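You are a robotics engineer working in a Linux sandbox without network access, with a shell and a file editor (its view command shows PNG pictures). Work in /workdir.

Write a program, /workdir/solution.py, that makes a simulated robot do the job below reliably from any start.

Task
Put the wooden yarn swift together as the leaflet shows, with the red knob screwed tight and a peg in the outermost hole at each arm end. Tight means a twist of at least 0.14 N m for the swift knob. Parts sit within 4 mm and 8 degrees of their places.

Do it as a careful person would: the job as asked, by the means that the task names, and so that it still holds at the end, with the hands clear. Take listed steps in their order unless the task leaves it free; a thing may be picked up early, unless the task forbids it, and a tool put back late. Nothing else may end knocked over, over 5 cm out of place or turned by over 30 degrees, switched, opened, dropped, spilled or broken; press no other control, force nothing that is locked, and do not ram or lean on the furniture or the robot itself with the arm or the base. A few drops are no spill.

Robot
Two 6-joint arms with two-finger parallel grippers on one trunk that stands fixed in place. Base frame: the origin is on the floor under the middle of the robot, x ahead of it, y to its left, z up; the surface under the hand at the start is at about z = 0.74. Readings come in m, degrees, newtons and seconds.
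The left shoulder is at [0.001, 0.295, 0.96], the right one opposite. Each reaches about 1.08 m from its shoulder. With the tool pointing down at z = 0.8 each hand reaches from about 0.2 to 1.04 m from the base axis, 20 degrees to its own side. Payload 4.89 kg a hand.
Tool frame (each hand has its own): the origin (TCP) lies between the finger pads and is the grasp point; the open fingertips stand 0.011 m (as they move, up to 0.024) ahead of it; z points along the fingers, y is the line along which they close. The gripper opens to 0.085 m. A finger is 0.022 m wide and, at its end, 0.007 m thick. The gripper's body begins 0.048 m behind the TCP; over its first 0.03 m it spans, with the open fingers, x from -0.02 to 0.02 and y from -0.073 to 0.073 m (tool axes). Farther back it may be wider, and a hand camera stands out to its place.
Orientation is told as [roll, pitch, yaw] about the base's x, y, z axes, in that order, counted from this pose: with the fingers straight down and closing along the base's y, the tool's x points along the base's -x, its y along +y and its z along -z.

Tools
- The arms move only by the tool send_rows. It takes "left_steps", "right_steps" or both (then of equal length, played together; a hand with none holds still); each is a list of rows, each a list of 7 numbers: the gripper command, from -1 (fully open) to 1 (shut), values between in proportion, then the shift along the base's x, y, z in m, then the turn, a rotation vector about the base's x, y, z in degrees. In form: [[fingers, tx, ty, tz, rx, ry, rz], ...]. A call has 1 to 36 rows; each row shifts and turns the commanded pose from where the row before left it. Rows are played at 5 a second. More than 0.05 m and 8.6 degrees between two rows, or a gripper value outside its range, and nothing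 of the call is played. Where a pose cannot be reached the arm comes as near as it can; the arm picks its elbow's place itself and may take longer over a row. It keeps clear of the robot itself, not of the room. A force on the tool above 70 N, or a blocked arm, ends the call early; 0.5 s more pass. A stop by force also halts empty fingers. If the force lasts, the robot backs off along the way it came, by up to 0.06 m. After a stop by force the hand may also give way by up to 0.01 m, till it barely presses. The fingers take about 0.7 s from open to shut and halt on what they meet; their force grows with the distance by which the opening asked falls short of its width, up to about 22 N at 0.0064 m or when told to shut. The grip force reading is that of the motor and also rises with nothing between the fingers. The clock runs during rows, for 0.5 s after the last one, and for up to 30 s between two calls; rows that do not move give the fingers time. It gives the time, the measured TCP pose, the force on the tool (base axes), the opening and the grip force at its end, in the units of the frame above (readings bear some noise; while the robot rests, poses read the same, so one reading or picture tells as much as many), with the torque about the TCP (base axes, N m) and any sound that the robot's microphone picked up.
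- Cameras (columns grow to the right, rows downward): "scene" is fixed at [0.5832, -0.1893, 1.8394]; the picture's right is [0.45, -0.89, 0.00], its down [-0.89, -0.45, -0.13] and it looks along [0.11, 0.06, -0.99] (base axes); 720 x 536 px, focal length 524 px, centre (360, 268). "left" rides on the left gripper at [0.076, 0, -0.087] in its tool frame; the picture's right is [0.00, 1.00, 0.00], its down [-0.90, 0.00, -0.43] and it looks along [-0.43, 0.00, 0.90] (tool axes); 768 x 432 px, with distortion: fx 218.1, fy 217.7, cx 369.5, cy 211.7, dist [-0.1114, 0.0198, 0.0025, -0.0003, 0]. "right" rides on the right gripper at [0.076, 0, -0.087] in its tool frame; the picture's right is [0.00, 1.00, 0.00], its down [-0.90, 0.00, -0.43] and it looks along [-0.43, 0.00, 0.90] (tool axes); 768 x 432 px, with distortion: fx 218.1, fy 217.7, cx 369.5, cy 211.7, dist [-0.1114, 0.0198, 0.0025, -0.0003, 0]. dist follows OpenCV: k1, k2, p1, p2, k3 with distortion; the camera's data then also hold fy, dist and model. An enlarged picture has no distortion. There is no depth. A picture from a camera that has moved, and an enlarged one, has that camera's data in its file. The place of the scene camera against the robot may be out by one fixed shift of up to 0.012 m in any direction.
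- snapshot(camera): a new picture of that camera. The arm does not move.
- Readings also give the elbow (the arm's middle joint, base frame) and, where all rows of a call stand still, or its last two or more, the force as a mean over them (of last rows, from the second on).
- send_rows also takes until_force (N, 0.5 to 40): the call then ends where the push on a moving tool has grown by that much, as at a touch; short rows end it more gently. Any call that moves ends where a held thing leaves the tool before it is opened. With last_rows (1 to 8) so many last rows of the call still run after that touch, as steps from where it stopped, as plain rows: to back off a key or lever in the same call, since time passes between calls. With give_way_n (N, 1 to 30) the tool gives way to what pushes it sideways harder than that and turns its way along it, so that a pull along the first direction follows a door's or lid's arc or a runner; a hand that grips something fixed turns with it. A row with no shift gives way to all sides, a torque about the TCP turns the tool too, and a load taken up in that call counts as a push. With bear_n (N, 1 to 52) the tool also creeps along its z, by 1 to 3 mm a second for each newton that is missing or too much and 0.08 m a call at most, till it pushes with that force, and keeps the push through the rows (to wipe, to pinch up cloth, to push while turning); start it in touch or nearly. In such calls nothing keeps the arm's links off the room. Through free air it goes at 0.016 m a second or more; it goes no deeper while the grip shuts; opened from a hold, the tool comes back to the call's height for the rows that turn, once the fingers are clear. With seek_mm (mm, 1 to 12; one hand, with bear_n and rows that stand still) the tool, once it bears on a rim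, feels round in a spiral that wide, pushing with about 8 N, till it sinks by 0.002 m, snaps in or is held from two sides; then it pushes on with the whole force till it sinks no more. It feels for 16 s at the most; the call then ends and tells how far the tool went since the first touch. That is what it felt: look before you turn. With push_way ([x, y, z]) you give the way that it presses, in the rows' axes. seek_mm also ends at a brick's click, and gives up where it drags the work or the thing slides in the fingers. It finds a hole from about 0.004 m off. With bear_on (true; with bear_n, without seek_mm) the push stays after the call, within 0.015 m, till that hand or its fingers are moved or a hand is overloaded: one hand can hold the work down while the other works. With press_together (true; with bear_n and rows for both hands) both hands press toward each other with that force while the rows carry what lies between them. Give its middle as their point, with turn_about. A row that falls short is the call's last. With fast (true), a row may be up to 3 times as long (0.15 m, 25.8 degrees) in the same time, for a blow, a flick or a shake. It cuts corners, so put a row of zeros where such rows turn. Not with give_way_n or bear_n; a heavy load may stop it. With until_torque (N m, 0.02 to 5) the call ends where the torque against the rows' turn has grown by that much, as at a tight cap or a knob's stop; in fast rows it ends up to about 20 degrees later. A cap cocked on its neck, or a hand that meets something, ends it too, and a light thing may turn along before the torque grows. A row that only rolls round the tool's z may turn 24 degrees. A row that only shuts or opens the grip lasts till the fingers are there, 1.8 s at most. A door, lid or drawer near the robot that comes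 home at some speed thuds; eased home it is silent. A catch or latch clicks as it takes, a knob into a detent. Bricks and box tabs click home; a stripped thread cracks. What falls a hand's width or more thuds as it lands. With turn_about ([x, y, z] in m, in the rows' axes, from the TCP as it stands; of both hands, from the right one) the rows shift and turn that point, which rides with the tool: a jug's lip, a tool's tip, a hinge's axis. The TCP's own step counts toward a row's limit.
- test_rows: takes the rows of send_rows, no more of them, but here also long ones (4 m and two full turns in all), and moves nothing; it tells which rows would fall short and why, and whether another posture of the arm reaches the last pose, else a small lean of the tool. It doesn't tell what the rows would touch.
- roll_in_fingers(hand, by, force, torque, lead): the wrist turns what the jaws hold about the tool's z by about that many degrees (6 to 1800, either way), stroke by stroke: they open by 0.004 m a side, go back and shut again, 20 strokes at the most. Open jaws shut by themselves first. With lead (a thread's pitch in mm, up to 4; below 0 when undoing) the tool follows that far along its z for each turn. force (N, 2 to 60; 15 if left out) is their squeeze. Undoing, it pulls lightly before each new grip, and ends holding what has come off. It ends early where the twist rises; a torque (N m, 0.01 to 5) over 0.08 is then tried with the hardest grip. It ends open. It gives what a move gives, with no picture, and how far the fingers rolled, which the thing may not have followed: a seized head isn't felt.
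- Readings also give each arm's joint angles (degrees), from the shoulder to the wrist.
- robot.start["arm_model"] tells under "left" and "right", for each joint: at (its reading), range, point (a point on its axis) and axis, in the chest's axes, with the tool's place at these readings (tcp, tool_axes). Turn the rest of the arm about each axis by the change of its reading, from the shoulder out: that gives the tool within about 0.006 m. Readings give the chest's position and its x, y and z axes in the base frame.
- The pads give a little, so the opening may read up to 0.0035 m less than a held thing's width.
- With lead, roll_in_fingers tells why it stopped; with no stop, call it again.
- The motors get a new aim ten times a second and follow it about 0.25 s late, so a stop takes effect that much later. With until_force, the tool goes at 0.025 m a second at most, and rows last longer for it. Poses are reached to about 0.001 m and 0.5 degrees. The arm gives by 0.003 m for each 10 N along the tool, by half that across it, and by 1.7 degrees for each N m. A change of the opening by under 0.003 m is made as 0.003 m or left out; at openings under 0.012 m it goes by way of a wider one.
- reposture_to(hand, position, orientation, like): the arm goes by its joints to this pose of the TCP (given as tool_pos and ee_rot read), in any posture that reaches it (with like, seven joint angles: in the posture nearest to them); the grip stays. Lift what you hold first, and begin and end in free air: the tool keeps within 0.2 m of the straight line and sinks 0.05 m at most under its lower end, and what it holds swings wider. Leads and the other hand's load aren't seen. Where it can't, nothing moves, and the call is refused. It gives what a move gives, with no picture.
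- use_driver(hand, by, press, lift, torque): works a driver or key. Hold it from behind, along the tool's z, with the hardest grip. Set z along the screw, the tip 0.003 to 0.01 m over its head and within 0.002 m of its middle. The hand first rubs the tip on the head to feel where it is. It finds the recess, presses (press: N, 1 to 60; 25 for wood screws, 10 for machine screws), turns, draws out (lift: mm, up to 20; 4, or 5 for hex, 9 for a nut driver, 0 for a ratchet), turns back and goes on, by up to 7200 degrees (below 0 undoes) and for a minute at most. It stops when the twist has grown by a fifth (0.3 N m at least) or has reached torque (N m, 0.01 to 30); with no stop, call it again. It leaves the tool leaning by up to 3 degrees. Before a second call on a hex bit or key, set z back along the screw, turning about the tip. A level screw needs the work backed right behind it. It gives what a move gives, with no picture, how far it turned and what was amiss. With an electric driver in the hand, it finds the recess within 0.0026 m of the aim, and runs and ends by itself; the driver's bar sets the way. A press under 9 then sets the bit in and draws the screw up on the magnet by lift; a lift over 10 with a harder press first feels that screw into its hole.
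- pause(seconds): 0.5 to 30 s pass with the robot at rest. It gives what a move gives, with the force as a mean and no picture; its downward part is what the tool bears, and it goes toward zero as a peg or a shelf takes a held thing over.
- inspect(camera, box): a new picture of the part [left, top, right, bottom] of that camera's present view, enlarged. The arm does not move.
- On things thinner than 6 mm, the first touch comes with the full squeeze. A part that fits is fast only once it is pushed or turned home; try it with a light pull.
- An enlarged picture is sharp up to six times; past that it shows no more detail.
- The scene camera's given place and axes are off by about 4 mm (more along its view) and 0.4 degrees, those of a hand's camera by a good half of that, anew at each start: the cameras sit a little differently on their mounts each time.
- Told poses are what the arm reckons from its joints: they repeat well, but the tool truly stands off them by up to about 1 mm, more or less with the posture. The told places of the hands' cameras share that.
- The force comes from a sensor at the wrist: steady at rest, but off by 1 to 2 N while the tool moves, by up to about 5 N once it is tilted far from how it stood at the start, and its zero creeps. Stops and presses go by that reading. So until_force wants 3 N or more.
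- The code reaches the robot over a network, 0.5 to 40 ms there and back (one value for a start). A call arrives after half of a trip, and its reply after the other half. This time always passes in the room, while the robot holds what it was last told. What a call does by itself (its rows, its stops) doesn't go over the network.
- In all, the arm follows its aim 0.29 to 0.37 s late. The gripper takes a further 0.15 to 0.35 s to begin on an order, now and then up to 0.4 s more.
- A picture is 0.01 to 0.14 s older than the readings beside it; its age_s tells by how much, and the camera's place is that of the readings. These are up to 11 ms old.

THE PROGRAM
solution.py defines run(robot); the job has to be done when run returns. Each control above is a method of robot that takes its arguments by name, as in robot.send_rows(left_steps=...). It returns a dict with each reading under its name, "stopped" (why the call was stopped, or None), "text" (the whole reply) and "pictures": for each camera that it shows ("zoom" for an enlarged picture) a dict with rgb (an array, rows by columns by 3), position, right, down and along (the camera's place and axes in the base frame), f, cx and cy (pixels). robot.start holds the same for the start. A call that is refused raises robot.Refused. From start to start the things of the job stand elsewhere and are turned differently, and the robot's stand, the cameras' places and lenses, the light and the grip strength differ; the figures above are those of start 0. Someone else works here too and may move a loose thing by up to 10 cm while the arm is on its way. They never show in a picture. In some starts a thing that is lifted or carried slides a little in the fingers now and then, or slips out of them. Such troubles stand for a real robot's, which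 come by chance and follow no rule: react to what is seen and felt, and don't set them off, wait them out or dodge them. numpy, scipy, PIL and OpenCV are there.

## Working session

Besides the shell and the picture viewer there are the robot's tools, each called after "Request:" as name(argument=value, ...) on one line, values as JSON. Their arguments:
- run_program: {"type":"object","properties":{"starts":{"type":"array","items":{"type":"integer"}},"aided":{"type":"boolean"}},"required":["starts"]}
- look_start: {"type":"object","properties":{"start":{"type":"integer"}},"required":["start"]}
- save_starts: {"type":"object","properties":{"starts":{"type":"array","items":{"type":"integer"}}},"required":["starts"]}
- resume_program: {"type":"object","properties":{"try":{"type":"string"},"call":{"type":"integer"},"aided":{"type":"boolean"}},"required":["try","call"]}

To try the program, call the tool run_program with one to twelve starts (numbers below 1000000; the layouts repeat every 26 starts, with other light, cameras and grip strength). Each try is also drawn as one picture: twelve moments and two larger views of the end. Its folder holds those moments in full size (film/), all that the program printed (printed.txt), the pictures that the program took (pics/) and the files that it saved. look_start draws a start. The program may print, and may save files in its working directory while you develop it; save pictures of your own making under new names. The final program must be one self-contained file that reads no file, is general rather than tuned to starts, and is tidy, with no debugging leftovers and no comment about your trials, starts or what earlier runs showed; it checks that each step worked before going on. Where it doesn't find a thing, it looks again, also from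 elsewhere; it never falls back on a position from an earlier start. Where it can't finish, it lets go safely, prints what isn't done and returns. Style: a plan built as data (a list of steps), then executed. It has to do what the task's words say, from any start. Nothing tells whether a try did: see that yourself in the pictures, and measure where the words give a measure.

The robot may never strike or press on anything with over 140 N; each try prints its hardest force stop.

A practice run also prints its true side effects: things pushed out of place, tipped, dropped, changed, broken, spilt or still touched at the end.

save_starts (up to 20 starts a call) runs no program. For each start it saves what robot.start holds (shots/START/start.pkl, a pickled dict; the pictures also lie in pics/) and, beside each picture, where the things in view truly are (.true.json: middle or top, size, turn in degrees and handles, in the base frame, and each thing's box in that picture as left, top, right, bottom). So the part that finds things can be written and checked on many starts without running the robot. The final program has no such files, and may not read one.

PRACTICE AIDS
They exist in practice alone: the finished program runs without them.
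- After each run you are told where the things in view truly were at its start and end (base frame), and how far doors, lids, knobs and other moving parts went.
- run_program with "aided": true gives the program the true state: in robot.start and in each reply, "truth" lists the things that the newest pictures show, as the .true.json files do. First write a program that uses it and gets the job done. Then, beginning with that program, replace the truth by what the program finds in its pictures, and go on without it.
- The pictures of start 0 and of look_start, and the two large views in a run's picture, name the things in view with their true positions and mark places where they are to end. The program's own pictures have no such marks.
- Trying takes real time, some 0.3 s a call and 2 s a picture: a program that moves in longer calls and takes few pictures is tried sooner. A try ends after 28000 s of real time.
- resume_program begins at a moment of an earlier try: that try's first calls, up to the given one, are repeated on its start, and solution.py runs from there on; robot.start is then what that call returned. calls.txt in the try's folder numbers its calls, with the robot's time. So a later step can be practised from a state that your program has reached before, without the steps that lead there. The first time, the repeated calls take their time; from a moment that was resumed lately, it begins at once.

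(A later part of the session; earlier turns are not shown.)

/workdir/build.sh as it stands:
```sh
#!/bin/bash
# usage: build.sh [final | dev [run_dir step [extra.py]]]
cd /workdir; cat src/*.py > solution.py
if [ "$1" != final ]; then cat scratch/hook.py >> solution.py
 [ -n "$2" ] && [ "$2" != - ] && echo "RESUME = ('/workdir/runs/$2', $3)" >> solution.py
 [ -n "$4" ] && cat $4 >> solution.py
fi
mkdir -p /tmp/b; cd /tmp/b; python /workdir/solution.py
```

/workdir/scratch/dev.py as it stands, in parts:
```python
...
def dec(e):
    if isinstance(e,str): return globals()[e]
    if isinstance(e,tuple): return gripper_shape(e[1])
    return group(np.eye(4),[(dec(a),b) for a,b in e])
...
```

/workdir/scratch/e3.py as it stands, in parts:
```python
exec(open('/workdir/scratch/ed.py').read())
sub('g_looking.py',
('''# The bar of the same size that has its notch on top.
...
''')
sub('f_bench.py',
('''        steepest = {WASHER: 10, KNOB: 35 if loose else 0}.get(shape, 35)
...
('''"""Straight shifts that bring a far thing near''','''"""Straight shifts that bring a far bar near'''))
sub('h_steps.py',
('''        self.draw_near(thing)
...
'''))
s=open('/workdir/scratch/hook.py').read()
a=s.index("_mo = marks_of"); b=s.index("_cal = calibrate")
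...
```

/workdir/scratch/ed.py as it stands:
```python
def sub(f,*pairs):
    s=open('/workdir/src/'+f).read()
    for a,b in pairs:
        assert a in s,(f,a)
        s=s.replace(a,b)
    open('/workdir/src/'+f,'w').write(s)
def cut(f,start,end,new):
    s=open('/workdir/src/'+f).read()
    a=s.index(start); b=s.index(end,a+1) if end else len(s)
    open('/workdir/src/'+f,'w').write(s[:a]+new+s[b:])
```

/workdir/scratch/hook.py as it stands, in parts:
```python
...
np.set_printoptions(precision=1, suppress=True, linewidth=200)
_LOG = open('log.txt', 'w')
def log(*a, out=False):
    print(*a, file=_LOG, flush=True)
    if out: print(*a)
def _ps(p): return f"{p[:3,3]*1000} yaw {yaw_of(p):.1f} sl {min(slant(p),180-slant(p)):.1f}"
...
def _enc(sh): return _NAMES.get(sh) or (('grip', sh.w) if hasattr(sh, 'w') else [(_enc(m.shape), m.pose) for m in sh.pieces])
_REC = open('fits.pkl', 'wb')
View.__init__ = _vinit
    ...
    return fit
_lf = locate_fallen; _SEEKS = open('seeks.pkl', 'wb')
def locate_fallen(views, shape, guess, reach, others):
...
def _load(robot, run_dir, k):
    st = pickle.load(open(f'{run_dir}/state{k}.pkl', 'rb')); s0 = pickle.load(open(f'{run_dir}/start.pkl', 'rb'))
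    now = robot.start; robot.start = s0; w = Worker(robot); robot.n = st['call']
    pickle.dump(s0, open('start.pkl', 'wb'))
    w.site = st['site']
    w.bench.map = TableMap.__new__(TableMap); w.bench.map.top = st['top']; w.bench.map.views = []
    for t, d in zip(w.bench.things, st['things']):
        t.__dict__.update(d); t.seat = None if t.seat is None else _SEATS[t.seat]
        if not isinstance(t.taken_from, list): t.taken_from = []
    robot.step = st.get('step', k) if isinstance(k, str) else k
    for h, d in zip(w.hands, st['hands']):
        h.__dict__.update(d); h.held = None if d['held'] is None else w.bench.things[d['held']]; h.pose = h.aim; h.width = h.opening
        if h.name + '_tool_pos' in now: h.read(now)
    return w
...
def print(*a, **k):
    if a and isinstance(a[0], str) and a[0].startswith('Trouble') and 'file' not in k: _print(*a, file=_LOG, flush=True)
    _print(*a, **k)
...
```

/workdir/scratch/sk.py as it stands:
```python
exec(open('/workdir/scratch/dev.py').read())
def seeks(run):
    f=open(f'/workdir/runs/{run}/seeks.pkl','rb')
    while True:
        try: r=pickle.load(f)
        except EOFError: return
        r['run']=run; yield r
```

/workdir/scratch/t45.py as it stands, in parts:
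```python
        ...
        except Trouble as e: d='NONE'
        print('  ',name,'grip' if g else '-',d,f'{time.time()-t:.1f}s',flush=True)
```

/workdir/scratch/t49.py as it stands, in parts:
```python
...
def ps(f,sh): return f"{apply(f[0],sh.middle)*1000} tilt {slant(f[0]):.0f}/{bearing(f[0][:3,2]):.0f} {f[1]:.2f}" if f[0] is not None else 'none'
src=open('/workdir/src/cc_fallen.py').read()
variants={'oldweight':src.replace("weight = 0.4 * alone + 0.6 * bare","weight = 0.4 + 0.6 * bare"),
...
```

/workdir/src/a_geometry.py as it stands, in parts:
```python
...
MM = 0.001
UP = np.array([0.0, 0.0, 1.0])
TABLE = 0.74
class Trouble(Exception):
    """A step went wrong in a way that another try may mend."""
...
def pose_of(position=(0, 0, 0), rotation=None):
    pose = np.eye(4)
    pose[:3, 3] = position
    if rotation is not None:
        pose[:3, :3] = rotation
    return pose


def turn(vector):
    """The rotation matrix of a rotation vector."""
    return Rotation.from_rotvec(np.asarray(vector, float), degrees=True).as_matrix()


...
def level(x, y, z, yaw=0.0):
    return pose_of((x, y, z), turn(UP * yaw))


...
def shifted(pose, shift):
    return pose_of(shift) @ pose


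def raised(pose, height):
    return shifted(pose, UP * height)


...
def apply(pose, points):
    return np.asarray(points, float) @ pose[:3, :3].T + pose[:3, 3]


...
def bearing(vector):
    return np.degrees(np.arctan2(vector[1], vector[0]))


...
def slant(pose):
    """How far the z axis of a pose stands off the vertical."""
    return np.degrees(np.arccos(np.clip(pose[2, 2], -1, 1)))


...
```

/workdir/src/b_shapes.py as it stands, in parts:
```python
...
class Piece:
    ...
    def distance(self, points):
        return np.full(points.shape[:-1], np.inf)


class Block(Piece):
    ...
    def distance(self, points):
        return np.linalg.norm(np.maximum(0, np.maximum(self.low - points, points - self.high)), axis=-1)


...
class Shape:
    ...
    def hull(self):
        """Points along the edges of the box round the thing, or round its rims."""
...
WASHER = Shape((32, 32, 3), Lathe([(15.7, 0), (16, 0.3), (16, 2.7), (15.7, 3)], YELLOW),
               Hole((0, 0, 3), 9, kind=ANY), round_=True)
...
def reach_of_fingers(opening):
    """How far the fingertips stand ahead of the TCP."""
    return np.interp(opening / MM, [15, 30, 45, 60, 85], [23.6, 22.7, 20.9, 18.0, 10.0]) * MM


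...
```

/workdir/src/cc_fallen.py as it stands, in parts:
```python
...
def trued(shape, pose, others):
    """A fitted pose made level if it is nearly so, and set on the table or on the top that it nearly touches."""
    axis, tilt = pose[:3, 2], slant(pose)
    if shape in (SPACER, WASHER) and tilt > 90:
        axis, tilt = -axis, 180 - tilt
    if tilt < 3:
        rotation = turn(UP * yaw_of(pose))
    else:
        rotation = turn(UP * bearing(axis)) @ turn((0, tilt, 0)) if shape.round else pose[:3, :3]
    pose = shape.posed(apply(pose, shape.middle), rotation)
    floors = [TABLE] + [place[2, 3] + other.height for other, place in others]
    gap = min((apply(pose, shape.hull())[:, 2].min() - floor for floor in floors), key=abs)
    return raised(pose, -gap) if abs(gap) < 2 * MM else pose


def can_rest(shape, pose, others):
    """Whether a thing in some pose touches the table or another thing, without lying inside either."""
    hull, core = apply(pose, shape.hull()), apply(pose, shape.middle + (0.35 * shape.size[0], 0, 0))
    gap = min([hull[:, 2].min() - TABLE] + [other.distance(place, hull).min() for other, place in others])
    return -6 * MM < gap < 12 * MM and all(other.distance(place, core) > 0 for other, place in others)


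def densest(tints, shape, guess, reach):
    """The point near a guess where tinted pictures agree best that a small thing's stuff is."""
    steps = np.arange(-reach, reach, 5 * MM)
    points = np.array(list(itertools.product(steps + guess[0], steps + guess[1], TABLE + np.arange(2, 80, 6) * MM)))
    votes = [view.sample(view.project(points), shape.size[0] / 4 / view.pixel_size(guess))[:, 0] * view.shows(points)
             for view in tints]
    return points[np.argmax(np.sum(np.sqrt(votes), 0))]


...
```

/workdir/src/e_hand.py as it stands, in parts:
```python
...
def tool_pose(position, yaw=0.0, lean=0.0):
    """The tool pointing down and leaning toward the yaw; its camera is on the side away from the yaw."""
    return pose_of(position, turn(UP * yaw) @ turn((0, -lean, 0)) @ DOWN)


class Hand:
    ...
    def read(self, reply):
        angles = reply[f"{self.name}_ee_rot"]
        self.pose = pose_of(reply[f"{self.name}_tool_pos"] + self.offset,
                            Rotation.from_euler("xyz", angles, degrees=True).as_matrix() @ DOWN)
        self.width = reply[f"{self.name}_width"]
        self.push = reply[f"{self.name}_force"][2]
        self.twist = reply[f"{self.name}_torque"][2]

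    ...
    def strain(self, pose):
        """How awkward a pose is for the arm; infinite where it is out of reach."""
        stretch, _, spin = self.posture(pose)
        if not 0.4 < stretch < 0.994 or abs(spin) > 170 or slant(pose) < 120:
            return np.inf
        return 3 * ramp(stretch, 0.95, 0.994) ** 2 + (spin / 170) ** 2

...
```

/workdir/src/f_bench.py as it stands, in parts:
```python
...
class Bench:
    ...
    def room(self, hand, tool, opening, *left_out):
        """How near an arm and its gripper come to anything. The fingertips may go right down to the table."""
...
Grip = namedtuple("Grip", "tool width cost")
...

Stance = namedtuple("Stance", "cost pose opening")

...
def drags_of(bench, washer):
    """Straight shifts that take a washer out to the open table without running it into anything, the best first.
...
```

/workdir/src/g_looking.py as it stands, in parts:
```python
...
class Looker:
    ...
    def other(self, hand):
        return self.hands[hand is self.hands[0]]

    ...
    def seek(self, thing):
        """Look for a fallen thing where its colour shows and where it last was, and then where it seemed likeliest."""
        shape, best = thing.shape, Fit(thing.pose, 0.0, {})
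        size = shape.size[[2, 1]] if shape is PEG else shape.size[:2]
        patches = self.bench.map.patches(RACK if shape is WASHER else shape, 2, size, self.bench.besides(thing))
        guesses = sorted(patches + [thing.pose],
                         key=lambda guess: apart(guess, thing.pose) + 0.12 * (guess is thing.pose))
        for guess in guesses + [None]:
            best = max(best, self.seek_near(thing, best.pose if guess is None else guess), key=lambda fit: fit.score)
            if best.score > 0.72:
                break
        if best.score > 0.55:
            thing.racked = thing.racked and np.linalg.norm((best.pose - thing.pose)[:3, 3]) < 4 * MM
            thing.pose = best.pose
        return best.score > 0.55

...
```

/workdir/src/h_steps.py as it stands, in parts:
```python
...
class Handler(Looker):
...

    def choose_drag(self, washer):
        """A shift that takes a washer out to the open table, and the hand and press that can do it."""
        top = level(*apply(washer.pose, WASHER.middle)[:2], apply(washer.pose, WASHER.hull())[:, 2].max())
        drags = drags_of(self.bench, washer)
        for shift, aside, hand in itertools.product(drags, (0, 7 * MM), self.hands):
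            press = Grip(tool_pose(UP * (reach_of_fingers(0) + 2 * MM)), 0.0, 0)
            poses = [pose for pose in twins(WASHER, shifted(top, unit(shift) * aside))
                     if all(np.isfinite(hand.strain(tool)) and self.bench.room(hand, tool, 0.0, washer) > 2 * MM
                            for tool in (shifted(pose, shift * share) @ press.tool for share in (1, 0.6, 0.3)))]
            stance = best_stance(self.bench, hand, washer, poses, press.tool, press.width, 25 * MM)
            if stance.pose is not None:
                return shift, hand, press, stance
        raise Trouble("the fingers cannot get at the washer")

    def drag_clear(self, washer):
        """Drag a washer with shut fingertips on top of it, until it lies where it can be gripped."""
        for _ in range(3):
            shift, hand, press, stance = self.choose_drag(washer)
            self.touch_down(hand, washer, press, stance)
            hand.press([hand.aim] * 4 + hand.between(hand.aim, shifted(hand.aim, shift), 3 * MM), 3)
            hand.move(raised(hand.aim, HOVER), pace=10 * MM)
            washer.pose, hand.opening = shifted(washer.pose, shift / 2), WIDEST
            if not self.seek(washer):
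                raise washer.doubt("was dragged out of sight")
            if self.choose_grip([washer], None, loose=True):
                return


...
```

```bash
cd /workdir && python - <<'EOF'
exec(open('scratch/ed.py').read())
sub('f_bench.py',('''Stance = namedtuple(''','''def hooks_on(washer):
    """Ways to drag a washer along x: with a corner of the shut fingertips in its hole, or flat on its upright rim."""
    tips = [(x * MM, y * MM, reach_of_fingers(0) + 2 * MM) for x in (-11, 11) for y in (-7, 7)]
    for lean, aside, yaw in itertools.product((30, 20) if slant(washer.pose) < 45 else (0,), (45, 25, 65), range(4)):
        tool = pose_of(rotation=turn((0, lean, 0))) @ tool_pose((0, 0, 0), aside + 90 * yaw)
        corners = apply(tool, tips)
        yield Grip(shifted(tool, -corners[corners[:, 2] < corners[:, 2].min() + MM].mean(0)), 0.0, 0)


Stance = namedtuple('''))
cut('h_steps.py','    def choose_drag(','    def drag_clear(','''    def choose_drag(self, washer):
        """A shift that takes a washer out to the open table, and the hand and press that can do it."""
        spot = apply(washer.pose, WASHER.middle) + UP * (1.5 if slant(washer.pose) < 45 else 16) * MM
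        drags = drags_of(self.bench, washer)
        for shift, press, hand in itertools.product(drags, hooks_on(washer), self.hands):
            start = level(*spot, bearing(shift))
            path = [(raised(start, 25 * MM), 62 * MM)] + [(shifted(start, shift * share), 0) for share in (0, 0.5, 1)]
            if all(hand.strain(pose @ press.tool) < 1.5 and self.bench.room(hand, pose @ press.tool, gap, washer) > MM
                   for pose, gap in path):
                return shift, hand, press, Stance(0, start, 0)
        raise Trouble("the fingers cannot get at the washer")

''')
sub('h_steps.py',('Drag a washer with shut fingertips on top of it, until','Drag a washer with the shut fingertips until'))
sub('cc_fallen.py',('''    if tilt < 3:
''','''    propped = any(other.distance(place, apply(pose, shape.hull())).min() < 5 * MM for other, place in others)
    if tilt < (3 if propped else 12):
'''))
EOF
cat > scratch/t50.py <<'EOF'
exec(open('/workdir/scratch/dev.py').read())
exec(open('/workdir/scratch/hook.py').read().replace("open('log.txt', 'w')","open('/tmp/log.txt','w')").replace("open('fits.pkl', 'wb')","open('/tmp/f.pkl','wb')").replace("open('seeks.pkl', 'wb')","open('/tmp/s.pkl','wb')").replace("open('start.pkl', 'wb')","open('/tmp/st.pkl','wb')"))
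class R: start={}; Refused=Exception; n=0
for f in sorted(glob.glob('/workdir/runs/06[456]_start83/staterec*.pkl')):
    d,n=f.rsplit('/',1); w=_load(R(),d,n[5:-4])
    for wa in [t for t in w.bench.things if t.shape is WASHER and not t.seated]:
        t=time.time()
        try:
            s,h,p,st=w.choose_drag(wa); tool=st.pose@p.tool
            print(d[-11:],n,_ps(wa.pose),'->',s*1000,h.name,_ps(tool),f'strain {h.strain(tool):.2f} {time.time()-t:.1f}s')
        except Trouble as e: print(d[-11:],n,_ps(wa.pose),e,len(drags_of(w.bench,wa)),f'{time.time()-t:.1f}s')
EOF
python scratch/t50.py
```

```text
064_start83 staterec215.pkl [ 771.1 -454.6  754. ] yaw 16.5 sl 0.0 -> [-70.   0.   0.] right [ 769.3 -451.8  785.5] yaw 49.1 sl 30.0 strain 0.51 0.1s
064_start83 staterec281.pkl [ 756. -432.  743.] yaw -122.4 sl 10.9 -> [-52. -30.   0.] right [ 752.9 -430.7  774.5] yaw 79.1 sl 30.0 strain 0.27 0.1s
064_start83 staterec319.pkl [ 758.9 -444.5  792.2] yaw -231.9 sl 71.2 -> [-63.6  63.6   0. ] right [ 758.  -443.4  834.3] yaw 90.0 sl 0.0 strain 0.21 0.2s
064_start83 staterec362.pkl [ 749.5 -453.6  788. ] yaw 37.7 sl 7.2 -> [-35.4 -35.4   0. ] right [ 746.4 -452.7  819.5] yaw 94.1 sl 30.0 strain 0.17 0.2s
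064_start83 staterec405.pkl [ 750.9 -431.6  793.2] yaw -56.2 sl 7.6 -> [-48.3 -12.9   0. ] right [ 748.6 -429.5  824.7] yaw 64.1 sl 30.0 strain 0.39 0.2s
064_start83 staterec442.pkl [ 763.2 -452.1  778.7] yaw -237.0 sl 66.7 -> [-69.3  40.    0. ] right [ 762.4 -451.   820.9] yaw 15.0 sl 0.0 strain 0.79 0.1s
064_start83 staterec485.pkl [ 771.1 -454.6  776.9] yaw 7.6 sl 8.9 -> [-67.6 -18.1   0. ] right [ 768.9 -452.3  808.4] yaw 64.1 sl 30.0 strain 0.38 0.1s
065_start83 staterec215.pkl [ 771.1 -454.6  754. ] yaw 16.5 sl 0.0 -> [-70.   0.   0.] right [ 769.3 -451.8  785.5] yaw 49.1 sl 30.0 strain 0.51 0.1s
065_start83 staterec232.pkl [ 775.7 -436.9  756. ] yaw -65.4 sl 89.9 -> [-45.   77.9   0. ] right [ 776.3 -438.3  797.6] yaw 165.0 sl 0.0 strain 0.00 0.1s
065_start83 staterec268.pkl [ 753.7 -446.2  759.2] yaw -254.9 sl 89.8 -> [-23.3  86.9   0. ] right [ 753.4 -444.7  800.9] yaw -30.0 sl 0.0 strain 0.92 0.1s
065_start83 staterec286.pkl [ 753.7 -444.6  756. ] yaw -73.5 sl 85.5 -> [-23.3  86.9   0. ] right [ 754.1 -446.   797.7] yaw -30.0 sl 0.0 strain 0.92 0.1s
065_start83 staterec305.pkl [ 753.5 -444.7  755.9] yaw -77.0 sl 82.2 -> [-23.3  86.9   0. ] right [ 753.9 -446.1  797.7] yaw -30.0 sl 0.0 strain 0.92 0.1s
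065_start83 staterec335.pkl [ 707.  -456.4  756. ] yaw -73.6 sl 89.5 -> [  7.8 -29.    0. ] right [ 707.4 -457.9  797.6] yaw 150.0 sl 0.0 strain 0.01 0.1s
066_start83 staterec215.pkl [ 771.1 -454.6  754. ] yaw 16.5 sl 0.0 -> [-70.   0.   0.] right [ 769.3 -451.8  785.5] yaw 49.1 sl 30.0 strain 0.51 0.1s
066_start83 staterec232.pkl [ 780.8 -447.3  745.5] yaw -128.8 sl 20.0 the fingers cannot get at the washer 0 0.0s
066_start83 staterec254.pkl [ 776.7 -439.5  764.4] yaw 3.3 sl 0.0 -> [-80.   0.   0.] right [ 774.9 -436.6  795.9] yaw 49.1 sl 30.0 strain 0.52 0.1s
066_start83 staterec307.pkl [ 770.2 -419.1  744.9] yaw 12.8 sl 7.0 -> [-35.   60.6   0. ] right [ 768.1 -418.6  776.6] yaw -31.7 sl 30.0 strain 0.79 0.1s
066_start83 staterec362.pkl [ 769.7 -416.4  744.7] yaw 4.8 sl 5.4 -> [-35.   60.6   0. ] right [ 767.6 -415.8  776.3] yaw -31.7 sl 30.0 strain 0.79 0.1s
066_start83 staterec416.pkl [ 768.8 -414.9  745.2] yaw -12.0 sl 7.3 -> [-35.   60.6   0. ] right [ 766.7 -414.4  776.8] yaw -31.7 sl 30.0 strain 0.79 0.1s
066_start83 staterec470.pkl [ 768.3 -413.2  744.8] yaw 2.0 sl 6.1 -> [-15.5  58.    0. ] right [ 770.8 -410.8  776.3] yaw -25.9 sl 30.0 strain 0.81 0.1s
```

```bash
cd /workdir && python - <<'EOF'
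exec(open('scratch/ed.py').read())
cut('cc_fallen.py','def can_rest(','def densest(','''def can_rest(shape, pose, others):
    """Whether a thing in some pose touches the table or another thing, without lying inside either."""
    hull, core = (apply(pose, shape.middle + share * (shape.hull() - shape.middle)) for share in (1, 0.7))
    gap = min([hull[:, 2].min() - TABLE] + [other.distance(place, hull).min() for other, place in others])
    buried = np.any([other.distance(place, core + UP * 2 * MM) == 0 for other, place in others], 0)
    return -6 * MM < gap < 12 * MM and np.mean(buried) < 0.2


''')
EOF
cat > scratch/t51.py <<'EOF'
exec(open('/workdir/scratch/sk.py').read())
import os
n=0
for p in sorted(glob.glob('/workdir/runs/*/seeks.pkl')):
    for r in seeks(p.split('/')[-2]):
        f=r['fit']
        if f[0] is None or f[1]<0.55: continue
        sh=dec(r['shape']); ot=[(dec(a),b) for a,b in r['others']]; n+=1
        core=apply(f[0], sh.middle + 0.7 * (sh.hull() - sh.middle))
        b=np.mean(np.any([o.distance(pl, core + UP * 2 * MM) == 0 for o, pl in ot], 0))
        if b>0.05 or not can_rest(sh,f[0],ot): print(r['run'],r['n'],r['shape'],apply(f[0],sh.middle)*1000,f'tilt {slant(f[0]):.0f} {f[1]:.2f} buried {b:.2f}',can_rest(sh,f[0],ot))
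print(n)
EOF
python scratch/t51.py
```

```text
042_start23 127 CROSS_FOOT [759.61 -22.86 764.63] tilt 3 0.96 buried 0.08 True
042_start23 253 WASHER [ 811.01 -150.47  700.37] tilt 66 0.67 buried 0.00 False
042_start24 153 WASHER [ 746.9  -282.86  744.54] tilt 55 0.57 buried 0.00 False
042_start27 208 UPPER_ARM [ 675.15 -140.03  800.31] tilt 171 0.72 buried 0.07 True
042_start27 216 UPPER_ARM [ 675.21 -139.94  800.24] tilt 171 0.72 buried 0.07 True
042_start27 224 UPPER_ARM [ 675.12 -139.93  800.34] tilt 171 0.72 buried 0.07 True
042_start27 232 UPPER_ARM [ 674.92 -139.76  800.46] tilt 9 0.98 buried 0.07 True
042_start4 312 UPPER_ARM [731.81 -66.7  800.85] tilt 7 0.88 buried 0.05 True
056_start42 181 PEG [608.68  22.8  840.  ] tilt 0 0.95 buried 0.17 True
056_start42 197 PEG [608.34  22.63 840.  ] tilt 0 0.91 buried 0.17 True
056_start44 183 PEG [583.55  14.91 819.01] tilt 0 0.71 buried 0.17 True
056_start44 184 PEG [583.19  16.09 840.  ] tilt 0 0.92 buried 0.17 True
056_start47 181 PEG [ 777.14 -185.62  794.81] tilt 91 0.93 buried 1.00 False
056_start47 195 PEG [1015.52  -10.8   810.43] tilt 92 0.64 buried 0.10 True
056_start47 203 PEG [1024.84  -16.59  806.79] tilt 89 0.73 buried 0.06 True
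056_start47 209 PEG [1054.07   -8.92  814.91] tilt 127 0.63 buried 0.17 True
057_start61 235 PEG [609.75 -40.88 840.  ] tilt 0 0.73 buried 0.17 True
064_start83 15 WASHER [ 755.29 -430.84  744.81] tilt 12 0.63 buried 0.09 True
064_start83 18 WASHER [ 755.87 -432.25  744.51] tilt 11 0.66 buried 0.16 True
064_start83 27 WASHER [ 757.18 -435.13  744.22] tilt 10 0.64 buried 0.16 True
064_start83 28 WASHER [ 760.51 -455.41  792.66] tilt 71 0.72 buried 0.00 False
064_start83 38 WASHER [ 758.41 -445.41  789.29] tilt 15 0.60 buried 0.00 False
064_start83 40 WASHER [ 759.97 -445.69  789.48] tilt 7 0.66 buried 0.00 False
064_start83 52 WASHER [ 746.79 -448.03  794.71] tilt 8 0.55 buried 0.00 False
064_start83 61 WASHER [ 754.23 -425.41  744.15] tilt 10 0.58 buried 0.16 True
064_start83 62 WASHER [ 750.12 -432.16  795.34] tilt 4 0.62 buried 0.00 False
064_start83 64 WASHER [ 762.67 -453.39  778.22] tilt 14 0.59 buried 0.00 False
064_start83 75 WASHER [ 760.58 -452.71  778.94] tilt 6 0.58 buried 0.00 False
064_start83 76 WASHER [ 762.45 -452.75  778.36] tilt 9 0.63 buried 0.00 False
065_start83 16 WASHER [ 780.82 -447.85  746.85] tilt 20 0.72 buried 0.41 False
066_start83 8 WASHER [ 780.49 -447.68  746.89] tilt 20 0.74 buried 0.47 False
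066_start83 16 WASHER [ 776.06 -440.72  756.43] tilt 24 0.74 buried 0.09 True
066_start83 25 WASHER [ 772.04 -419.66  744.11] tilt 9 0.99 buried 0.16 True
066_start83 43 WASHER [ 770.98 -417.37  744.48] tilt 11 0.99 buried 0.16 True
066_start83 83 WASHER [ 768.34 -412.81  744.3 ] tilt 10 0.94 buried 0.16 True
190
```

```bash
cd /workdir && python - <<'EOF'
exec(open('scratch/ed.py').read())
sub('cc_fallen.py',('np.mean(buried) < 0.2','np.mean(buried) < 0.3'))
sub('g_looking.py',('if best.score > 0.72:','if best.score > 0.78:'))
EOF
./build.sh dev 063_start83 11 scratch/x_83.py
```

```text
(no output)
```

Request:
resume_program(try="runs/062_start83", call=272)

```text
start 83: the program ran to its end; ended at 972 s after 136 calls; force stops 0; side effects: none; picture: runs/067_start83/film.png
truly, at the start (base frame, m): 
truly, at the end (base frame, m): swift foot with axle middle [0.733, -0.086, 0.781], turned -53.0 degrees; swift cross foot middle [0.733, -0.087, 0.752], turned 38.0 degrees; swift hub middle [0.733, -0.086, 0.775], turned 40.0 degrees; swift arm middle [0.733, -0.086, 0.798], turned 173.0 degrees; swift arm middle [0.733, -0.086, 0.798], turned 83.0 degrees; yarn peg middle [0.82, -0.404, 0.797], turned -74.0 degrees; yarn peg middle [0.834, -0.452, 0.797], turned -74.0 degrees; yarn peg middle [0.849, -0.5, 0.797], turned -74.0 degrees; yarn peg middle [0.863, -0.548, 0.797], turned -74.0 degrees; brass washer middle [0.733, -0.087, 0.808], turned -3.0 degrees; swift knob middle [0.796, 0.187, 0.753], turned -67.0 degrees
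== RECOVER call 215 t 0
   SEEK8 WASHER guess [ 752.5 -420. ] -> [ 774.9 -437.5  761.3] yaw -246.7 sl 84.5 tilt 84 score 0.86 11s
   SEEK10 WASHER guess [ 752.5 -420. ] -> [ 770.6 -420.5  744.8] yaw -24.3 sl 5.8 tilt 6 score 0.95 12s
   SEEK12 WASHER guess [ 752.5 -420. ] -> [ 763.9 -413.   745. ] yaw 4.4 sl 5.8 tilt 6 score 0.94 13s
   SEEK14 WASHER guess [ 752.5 -420. ] -> [ 759.2 -405.5  744.6] yaw 15.9 sl 4.0 tilt 4 score 0.95 13s
Trouble: the washer cannot be gripped where it lies
== RECOVER call 269 t 733.1
   SEEK22 WASHER guess [ 755.  -417.5] -> [ 759.1 -405.3  744.6] yaw 13.5 sl 4.1 tilt 4 score 0.96 13s
   SEEK24 WASHER guess [ 755.  -417.5] -> [ 753.6 -390.   743.3] yaw 95.8 sl 11.9 tilt 12 score 0.92 12s
   SEEK26 WASHER guess [ 755.  -417.5] -> [ 752.8 -384.3  742.8] yaw 100.9 sl 10.2 tilt 10 score 0.93 12s
   SEEK28 WASHER guess [ 755.  -417.5] -> [ 746.5 -362.2  740. ] yaw -82.9 sl 0.0 tilt 0 score 0.94 12s
== end 19 (call 346, t 960.6, real 461)
```

```bash
cd /workdir && grep -v "^   fit\|VERIFY" runs/067_start83/log.txt | grep -B2 -A0 "bear_n" | cut -c1-200 | head -32; ls runs/067_start83/film | head -20; ls runs/067_start83/*WASHER* runs/067_start83/*GROUP* | xargs -n1 basename | tr '\n' ' '
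```

```text
#235 t615.1 send r 6r d[  0.2  -2.  -10.5]  -> [ 774.6 -437.7  818.6] [0.0, 0.1, -106.0] w0.0 F[-0.3, -0.2, 0.0] T[0.04, -0.04, 0.02]   e83.4
#236 t619.2 send r 19r d[  0.    0.  -27.1] {'until_force': 4.0} -> [ 774.8 -437.5  798.7] [0.0, 0.1, -106.0] w0.0 F[-0.4, 0.5, 0.2] T[-0.05, -0.02, 0.02] stopped in row 18 (right hand): the force on 
#237 t626.7 send r 34r d[-45.   77.9   0. ] {'bear_n': 3.0, 'push_way': [0, 0, -1]} -> [ 729.6 -360.   765.3] [0.0, 0.1, -106.0] w0.0 F[0.5, -0.4, 0.4] T[0.08, 0.08, 0.01]   e93.4
--
#247 t660.8 send r 6r d[ 0.7 -0.6 -9.8]  -> [ 768.5 -419.7  791.5] [13.4, 26.8, 148.0] w0.0 F[-2.0, -1.5, 0.7] T[0.24, -0.18, 0.14]   e96.0
#248 t664.5 send r 18r d[  0.    0.  -26.7] {'until_force': 4.0} -> [ 768.8 -420.   772.8] [13.4, 26.8, 148.0] w0.0 F[-1.2, -1.4, 1.9] T[0.25, -0.09, 0.1] stopped in row 16 (right hand): the force on 
#249 t670.8 send r 28r d[-35.   60.6   0. ] {'bear_n': 3.7, 'push_way': [0, 0, -1]} -> [ 732.4 -360.   766.6] [13.4, 27.0, 148.0] w0.0 F[0.1, -3.9, 4.5] T[0.3, -0.06, 0.1]   e100.6
--
#259 t707.2 send r 6r d[ 0.9  0.5 -8.2]  -> [ 762.  -411.8  792.7] [13.9, 26.9, 150.8] w0.0 F[-1.5, -1.5, 1.0] T[0.27, -0.13, 0.11]   e97.7
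#260 t711.0 send r 19r d[  0.    0.  -27.6] {'until_force': 4.0} -> [ 762.  -411.8  772.9] [13.9, 26.9, 150.8] w0.0 F[-1.2, -1.3, 2.5] T[0.25, -0.06, 0.09] stopped in row 16 (right hand): the force on
#261 t716.7 send r 25r d[-30.  52.   0.] {'bear_n': 4.0, 'push_way': [0, 0, -1]} -> [ 733.2 -360.   766.5] [14.0, 27.2, 150.8] w0.0 F[0.0, -4.2, 4.8] T[0.26, -0.1, 0.11]   e101.2
--
#290 t798.0 send r 6r d[  0.    1.1 -10.4]  -> [ 760.9 -402.8  792. ] [22.0, 20.7, 156.1] w0.0 F[-2.0, -1.4, 1.2] T[0.28, -0.18, 0.13]   e92.3
#291 t802.1 send r 19r d[  0.    0.  -27.4] {'until_force': 4.0} -> [ 761.1 -402.7  772.1] [22.0, 20.7, 156.1] w0.0 F[-1.3, -0.9, 1.5] T[0.23, -0.16, 0.1] stopped in row 18 (right hand): the force on 
#292 t807.0 send r 21r d[-12.9  48.3   0. ] {'bear_n': 4.2, 'push_way': [0, 0, -1]} -> [ 747.7 -355.3  766.1] [22.1, 20.7, 156.2] w0.0 F[-1.6, -3.4, 2.9] T[0.22, -0.13, 0.11]   e92.9
--
#302 t842.8 send r 6r d[ 0.3 -1.  -8.8]  -> [ 756.3 -387.7  790.7] [22.3, 20.6, 142.8] w0.0 F[-1.5, -0.7, 0.6] T[0.16, -0.14, 0.07]   e86.7
#303 t846.7 send r 19r d[  0.    0.  -27.4] {'until_force': 4.0} -> [ 756.4 -387.5  770.7] [22.3, 20.6, 142.8] w0.0 F[-1.1, -1.4, 1.2] T[0.31, -0.12, 0.05] stopped in row 17 (right hand): the force on
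#304 t851.0 send r 18r d[ 0. 40.  0.] {'bear_n': 3.6, 'push_way': [0, 0, -1]} -> [ 757.  -348.8  766. ] [22.4, 20.8, 142.8] w0.0 F[-1.3, -4.7, 4.6] T[0.21, -0.19, 0.11]   e84.9
--
#315 t887.5 send r 6r d[ 2.   1.1 -9.9]  -> [ 755.1 -381.3  789.4] [22.1, 20.6, 157.5] w0.0 F[-3.1, -0.8, 1.2] T[0.21, -0.32, 0.2]   e92.9
#316 t891.3 send r 18r d[  0.    0.  -26.6] {'until_force': 4.0} -> [ 755.5 -380.4  769.9] [22.1, 20.6, 157.5] w0.0 F[-1.9, -1.4, 1.9] T[0.33, -0.17, 0.14] stopped in row 16 (right hand): the force on
#317 t894.8 send r 14r d[-7.8 29.   0. ] {'bear_n': 4.2, 'push_way': [0, 0, -1]} -> [ 747.2 -352.2  768.6] [22.2, 20.6, 157.5] w0.0 F[-2.5, -3.4, 3.6] T[0.37, -0.21, 0.17]   e93.2
00_561s.png
01_592s.png
02_627s.png
03_661s.png
04_705s.png
05_747s.png
06_747s.png
07_796s.png
08_841s.png
09_886s.png
10_933s.png
11_972s.png
f009_GROUP.jpg f011_GROUP.jpg f013_GROUP.jpg f023_GROUP.jpg f025_GROUP.jpg f027_GROUP.jpg f029_WASHER.jpg f030_WASHER.jpg f031_WASHER.jpg f032_GROUP.jpg f033_GROUP.jpg f034_GROUP.jpg f036_GROUP.jpg f037_GROUP.jpg f038_GROUP.jpg f040_WASHER.jpg f041_WASHER.jpg f042_WASHER.jpg s008_0_WASHER.jpg s008_1_WASHER.jpg s008_2_WASHER.jpg s010_0_WASHER.jpg s010_1_WASHER.jpg s010_2_WASHER.jpg s012_0_WASHER.jpg s012_1_WASHER.jpg s012_2_WASHER.jpg s014_0_WASHER.jpg s014_1_WASHER.jpg s014_2_WASHER.jpg s022_0_WASHER.jpg s022_1_WASHER.jpg s022_2_WASHER.jpg s024_0_WASHER.jpg s024_1_WASHER.jpg s024_2_WASHER.jpg s026_0_WASHER.jpg s026_1_WASHER.jpg s026_2_WASHER.jpg s028_0_WASHER.jpg s028_1_WASHER.jpg s028_2_WASHER.jpg 
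```

```bash
cd /workdir && python - <<'EOF'
exec(open('scratch/ed.py').read())
cut('f_bench.py','def hooks_on(','Stance = namedtuple(','''def hooks_on(washer):
    """Ways to move a washer along x with shut fingertips: behind its rim, with a corner in its hole, or on top.

    Each is given as the tool's lean and yaw, and where its lowest point is from the washer's middle.
    """
    tips = [(x * MM, y * MM, reach_of_fingers(0) + 2 * MM) for x in (-11, 11) for y in (-7, 7)]
    ways = [(0, yaw, (0, 0, 16)) for yaw in range(0, 360, 45)]
    if slant(washer.pose) < 45:
        ways = [(0, yaw, (-25, 0, 1.5)) for yaw in (90, 270)] + [(30, yaw, (0, 0, 1.5)) for yaw in range(45, 360, 90)]
    for lean, yaw, spot in ways:
        tool = pose_of(rotation=turn((0, lean, 0))) @ tool_pose((0, 0, 0), yaw)
        corners = apply(tool, tips)
        lowest = corners[corners[:, 2] < corners[:, 2].min() + MM].mean(0)
        yield Grip(shifted(tool, np.array(spot) * MM - lowest), 0.0, 0)


''')
sub('f_bench.py',('''with a corner in its hole, or on top.

    Each is given as the tool's lean and yaw, and where its lowest point is from the washer's middle.
    """''','''with a corner in its hole, or on top."""'''))
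cut('h_steps.py','    def choose_drag(','    def drag_clear(','''    def choose_drag(self, washer):
        """A shift that takes a washer out to the open table, and the hand and press that can do it."""
        for press, shift, hand in itertools.product(hooks_on(washer), drags_of(self.bench, washer), self.hands):
            start = level(*apply(washer.pose, WASHER.middle), bearing(shift))
            path = [(shifted(start, shift * share), 0) for share in np.linspace(0, 1, 5)]
            if all(hand.strain(pose @ press.tool) < 1.5 and self.bench.room(hand, pose @ press.tool, gap, washer) > MM
                   for pose, gap in path + [(raised(start, 25 * MM), 62 * MM)]):
                return shift, hand, press, Stance(0, start, 0)
        raise Trouble("the fingers cannot get at the washer")

''')
EOF
sed -i 's/06\[456\]/06[4567]/' scratch/t50.py; python scratch/t50.py | tail -14;  ./build.sh dev 063_start83 11 scratch/x_83.py
```

```text
065_start83 staterec232.pkl [ 775.7 -436.9  756. ] yaw -65.4 sl 89.9 -> [-80.   0.   0.] right [ 776.3 -438.3  797.6] yaw -0.0 sl 0.0 strain 0.97 0.1s
065_start83 staterec268.pkl [ 753.7 -446.2  759.2] yaw -254.9 sl 89.8 -> [-23.3  86.9   0. ] right [ 753.4 -444.7  800.9] yaw -75.0 sl 0.0 strain 0.48 0.1s
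065_start83 staterec286.pkl [ 753.7 -444.6  756. ] yaw -73.5 sl 85.5 -> [-60.6  35.    0. ] right [ 754.1 -446.   797.7] yaw -30.0 sl 0.0 strain 0.92 0.1s
065_start83 staterec305.pkl [ 753.5 -444.7  755.9] yaw -77.0 sl 82.2 -> [-60.6  35.    0. ] right [ 753.9 -446.1  797.7] yaw -30.0 sl 0.0 strain 0.92 0.1s
065_start83 staterec335.pkl [ 707.  -456.4  756. ] yaw -73.6 sl 89.5 -> [  7.8 -29.    0. ] right [ 707.4 -457.9  797.6] yaw 105.0 sl 0.0 strain 0.12 0.1s
066_start83 staterec215.pkl [ 771.1 -454.6  754. ] yaw 16.5 sl 0.0 -> [-25.9  96.6   0. ] right [ 777.5 -478.8  782.6] yaw 15.0 sl 0.0 strain 0.77 0.2s
066_start83 staterec232.pkl [ 780.8 -447.3  745.5] yaw -128.8 sl 20.0 the fingers cannot get at the washer 0 0.0s
066_start83 staterec254.pkl [ 776.7 -439.5  764.4] yaw 3.3 sl 0.0 -> [-23.3  86.9   0. ] right [ 783.2 -463.6  793. ] yaw 15.0 sl 0.0 strain 0.79 0.2s
066_start83 staterec307.pkl [ 770.2 -419.1  744.9] yaw 12.8 sl 7.0 -> [ 0. 70.  0.] right [ 773.2 -417.3  776.5] yaw -40.9 sl 30.0 strain 0.64 0.2s
066_start83 staterec362.pkl [ 769.7 -416.4  744.7] yaw 4.8 sl 5.4 -> [-18.1  67.6   0. ] right [ 772.1 -413.9  776.2] yaw -25.9 sl 30.0 strain 0.81 0.2s
066_start83 staterec416.pkl [ 768.8 -414.9  745.2] yaw -12.0 sl 7.3 -> [-18.1  67.6   0. ] right [ 771.2 -412.5  776.7] yaw -25.9 sl 30.0 strain 0.81 0.2s
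066_start83 staterec470.pkl [ 768.3 -413.2  744.8] yaw 2.0 sl 6.1 -> [-15.5  58.    0. ] right [ 770.8 -410.8  776.3] yaw -25.9 sl 30.0 strain 0.81 0.2s
067_start83 staterec215.pkl [ 771.1 -454.6  754. ] yaw 16.5 sl 0.0 -> [-25.9  96.6   0. ] right [ 777.5 -478.8  782.6] yaw 15.0 sl 0.0 strain 0.77 0.2s
067_start83 staterec269.pkl [ 759.2 -405.5  744.6] yaw 15.9 sl 4.0 -> [-56.6 -56.6   0. ] right [ 777.  -387.8  773.2] yaw 135.0 sl 0.0 strain 0.05 0.2s
```

Request:
resume_program(try="runs/062_start83", call=272)

```text
start 83: the program ran to its end; ended at 877 s after 118 calls; force stops 0; side effects: none; picture: runs/068_start83/film.png
truly, at the start (base frame, m): 
truly, at the end (base frame, m): swift foot with axle middle [0.733, -0.086, 0.781], turned -53.0 degrees; swift cross foot middle [0.733, -0.087, 0.752], turned 38.0 degrees; swift hub middle [0.733, -0.086, 0.775], turned 40.0 degrees; swift arm middle [0.733, -0.086, 0.798], turned 173.0 degrees; swift arm middle [0.733, -0.086, 0.798], turned 83.0 degrees; yarn peg middle [0.808, -0.412, 0.797], turned -69.0 degrees; yarn peg middle [0.826, -0.459, 0.797], turned -69.0 degrees; yarn peg middle [0.844, -0.506, 0.797], turned -69.0 degrees; yarn peg middle [0.862, -0.552, 0.797], turned -69.0 degrees; brass washer middle [0.733, -0.086, 0.808], turned -30.0 degrees; swift knob middle [0.796, 0.187, 0.753], turned -67.0 degrees
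== RECOVER call 215 t 0
   SEEK8 WASHER guess [ 755.  -422.5] -> [ 775.7 -438.7  755.9] yaw -73.2 sl 83.6 tilt 84 score 0.75 11s
   SEEK9 WASHER guess [ 795. -565.] -> [ 763.  -451.7  777.2] yaw -229.6 sl 72.3 tilt 72 score 0.40 11s
   SEEK10 WASHER guess [ 771.1 -454.6] -> [ 775.4 -441.2  756. ] yaw -245.3 sl 89.6 tilt 90 score 0.85 10s
   SEEK12 WASHER guess [ 755.  -422.5] -> [ 761.4 -423.1  744.5] yaw 13.6 sl 4.7 tilt 5 score 0.97 12s
   SEEK14 WASHER guess [ 755.  -422.5] -> [ 733.1 -432.   744.1] yaw -154.6 sl 14.9 tilt 15 score 0.97 13s
   SEEK16 WASHER guess [ 755.  -422.5] -> [ 714.4 -451.6  740. ] yaw 38.3 sl 0.0 tilt 0 score 0.96 12s
Trouble: the washer did not come between the fingers as it should
== RECOVER call 289 t 784.7
   SEEK25 WASHER guess [ 745.  -432.5] -> [ 714.  -455.8  740. ] yaw -0.1 sl 0.0 tilt 0 score 0.96 12s
== end 19 (call 328, t 865.2, real 412)
```

```bash
cd /workdir && grep -v "VERIFY" runs/068_start83/log.txt | grep -B14 -A1 "did not come" | cut -c1-220; grep -v "^   fit\|VERIFY" runs/068_start83/log.txt | grep -B1 -A0 "bear_n" | cut -c1-200 | head -12; python - <<'EOF'
import cv2,glob,numpy as np
fs=[f'/workdir/runs/068_start83/s{n:03d}_1_WASHER.jpg' for n in (10,12,14,16,25)]+sorted(glob.glob('/workdir/runs/068_start83/f017*'))
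ims=[cv2.resize(cv2.imread(f),(560,315)) for f in fs]
cv2.imwrite('/workdir/scratch/a.png',np.vstack([np.hstack(ims[i:i+3]) for i in range(0,len(ims),3)]))
EOF
```

```text
#280 t759.0 send r 9r d[-75.4 162.1 -68.3]  -> [ 734.7 -271.1  913.3] [0.2, -0.2, -11.1] w85.1 F[0.4, -0.8, -0.2] T[0.12, 0.06, 0.01]   e83.8
#281 inspect right [79, 103, 361, 327]
   SEEK16 WASHER guess [ 755.  -422.5] -> [ 714.4 -451.6  740. ] yaw 38.3 sl 0.0 tilt 0 score 0.96 12s
   GRIP 0.1s ('right', 'washer', 'cost', 0.0, np.float64(0.0), 'open', 46, '[ 714.4 -451.6  765.5] yaw -171.7 sl 0.0')
   GRIP 0.2s ('right', 'washer', 'cost', 0.0, np.float64(0.0), 'open', 46, '[ 714.4 -451.6  765.5] yaw -171.7 sl 0.0')
#282 t774.2 send r 9r d[ -20.5 -180.3 -102.9]  -> [ 714.3 -451.8  809.9] [0.0, -0.1, 8.4] w62.5 F[-0.4, 0.5, 0.0] T[-0.05, -0.03, 0.02]   e95.7
#283 inspect right [304, 157, 432, 260]
   fit17 WASHER #283 [ 714.5 -451.3  739.8] yaw 38.3 sl 0.0 d[ 0.1  0.3 -0.2] score 0.95 body:0.90 hole:1.00
#284 t776.2 send r 6r d[ 0.2  0.5 -9. ]  -> [ 715.  -451.3  801.1] [0.0, -0.1, 8.4] w46.4 F[0.3, 0.4, 0.5] T[-0.03, 0.05, 0.01]   e95.9
#285 t779.0 send r 11r d[  0.    0.  -35.2] {'until_force': 5} -> [ 714.7 -451.2  765.7] [0.0, 0.0, 8.4] w46.4 F[-0.3, -0.1, 0.3] T[0.04, -0.03, 0.02]   e96.7
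#286 t780.3 send r 1r d[0. 0. 0.]  -> [ 714.8 -450.7  766.4] [0.1, -0.1, 8.4] w38.9 F[-0.4, 1.2, 2.1] T[0.14, -0.04, 0.04]   e96.7
#287 t781.7 send r 10r d[ 0.   0.  -5.5] {'until_force': 3} -> [ 714.8 -450.7  766.5] [0.1, -0.1, 8.4] w38.3 F[-0.1, -0.1, 0.7] T[0.11, -0.02, 0.01] stopped in row 4 (right hand): the force on the tool changed by as much
#288 t783.0 send r 1r d[0. 0. 0.]  -> [ 714.7 -450.8  766.9] [0.1, 0.0, 8.4] w0.0 F[-0.3, 0.1, 1.2] T[0.02, 0.03, 0.0]   e96.7
#289 t784.7 send r 1r d[0. 0. 0.]  -> [ 714.7 -450.8  765.9] [0.1, 0.0, 8.4] w46.1 F[0.0, 0.2, -0.1] T[-0.02, 0.01, 0.01]   e96.7
Trouble: the washer did not come between the fingers as it should
== RECOVER call 289 t 784.7
#248 t656.0 send r 19r d[  0.    0.  -27.4] {'until_force': 4.0} -> [ 773.4 -437.9  798.7] [-0.2, 0.0, 174.0] w0.0 F[-0.5, 0.0, 1.6] T[0.03, -0.1, 0.01] stopped in row 13 (right hand): the force on th
#249 t662.9 send r 31r d[-80.   0.   0.] {'bear_n': 2.5, 'push_way': [0, 0, -1]} -> [ 692.1 -438.6  778.6] [-0.2, 0.0, 174.0] w0.0 F[0.8, 0.1, -0.1] T[0.01, 0.12, 0.01]   e100.8
--
#260 t701.4 send r 19r d[  0.    0.  -27.3] {'until_force': 4.0} -> [ 758.9 -420.6  771.6] [22.1, 20.8, -116.1] w0.0 F[2.0, -0.6, 1.4] T[0.07, 0.33, 0.12] stopped in row 18 (right hand): the force on 
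#261 t707.7 send r 28r d[-67.6 -18.1   0. ] {'bear_n': 4.0, 'push_way': [0, 0, -1]} -> [ 692.4 -439.9  765.9] [22.5, 20.9, -116.0] w0.0 F[4.5, -0.3, 5.6] T[0.04, 0.09, 0.1]   e119.9
--
#273 t744.0 send r 19r d[  0.    0.  -27.2] {'until_force': 4.0} -> [ 750.2 -413.4  768. ] [-0.3, -0.2, -42.5] w0.0 F[-0.1, -0.2, 1.0] T[0.05, 0.0, 0.02] stopped in row 17 (right hand): the force on t
#274 t748.3 send r 18r d[-28.3 -28.3   0. ] {'bear_n': 2.5, 'push_way': [0, 0, -1]} -> [ 722.7 -441.1  767.8] [-0.1, -0.2, -42.5] w0.0 F[1.4, 3.3, 2.7] T[-0.02, -0.05, 0.03]   e95.2
```

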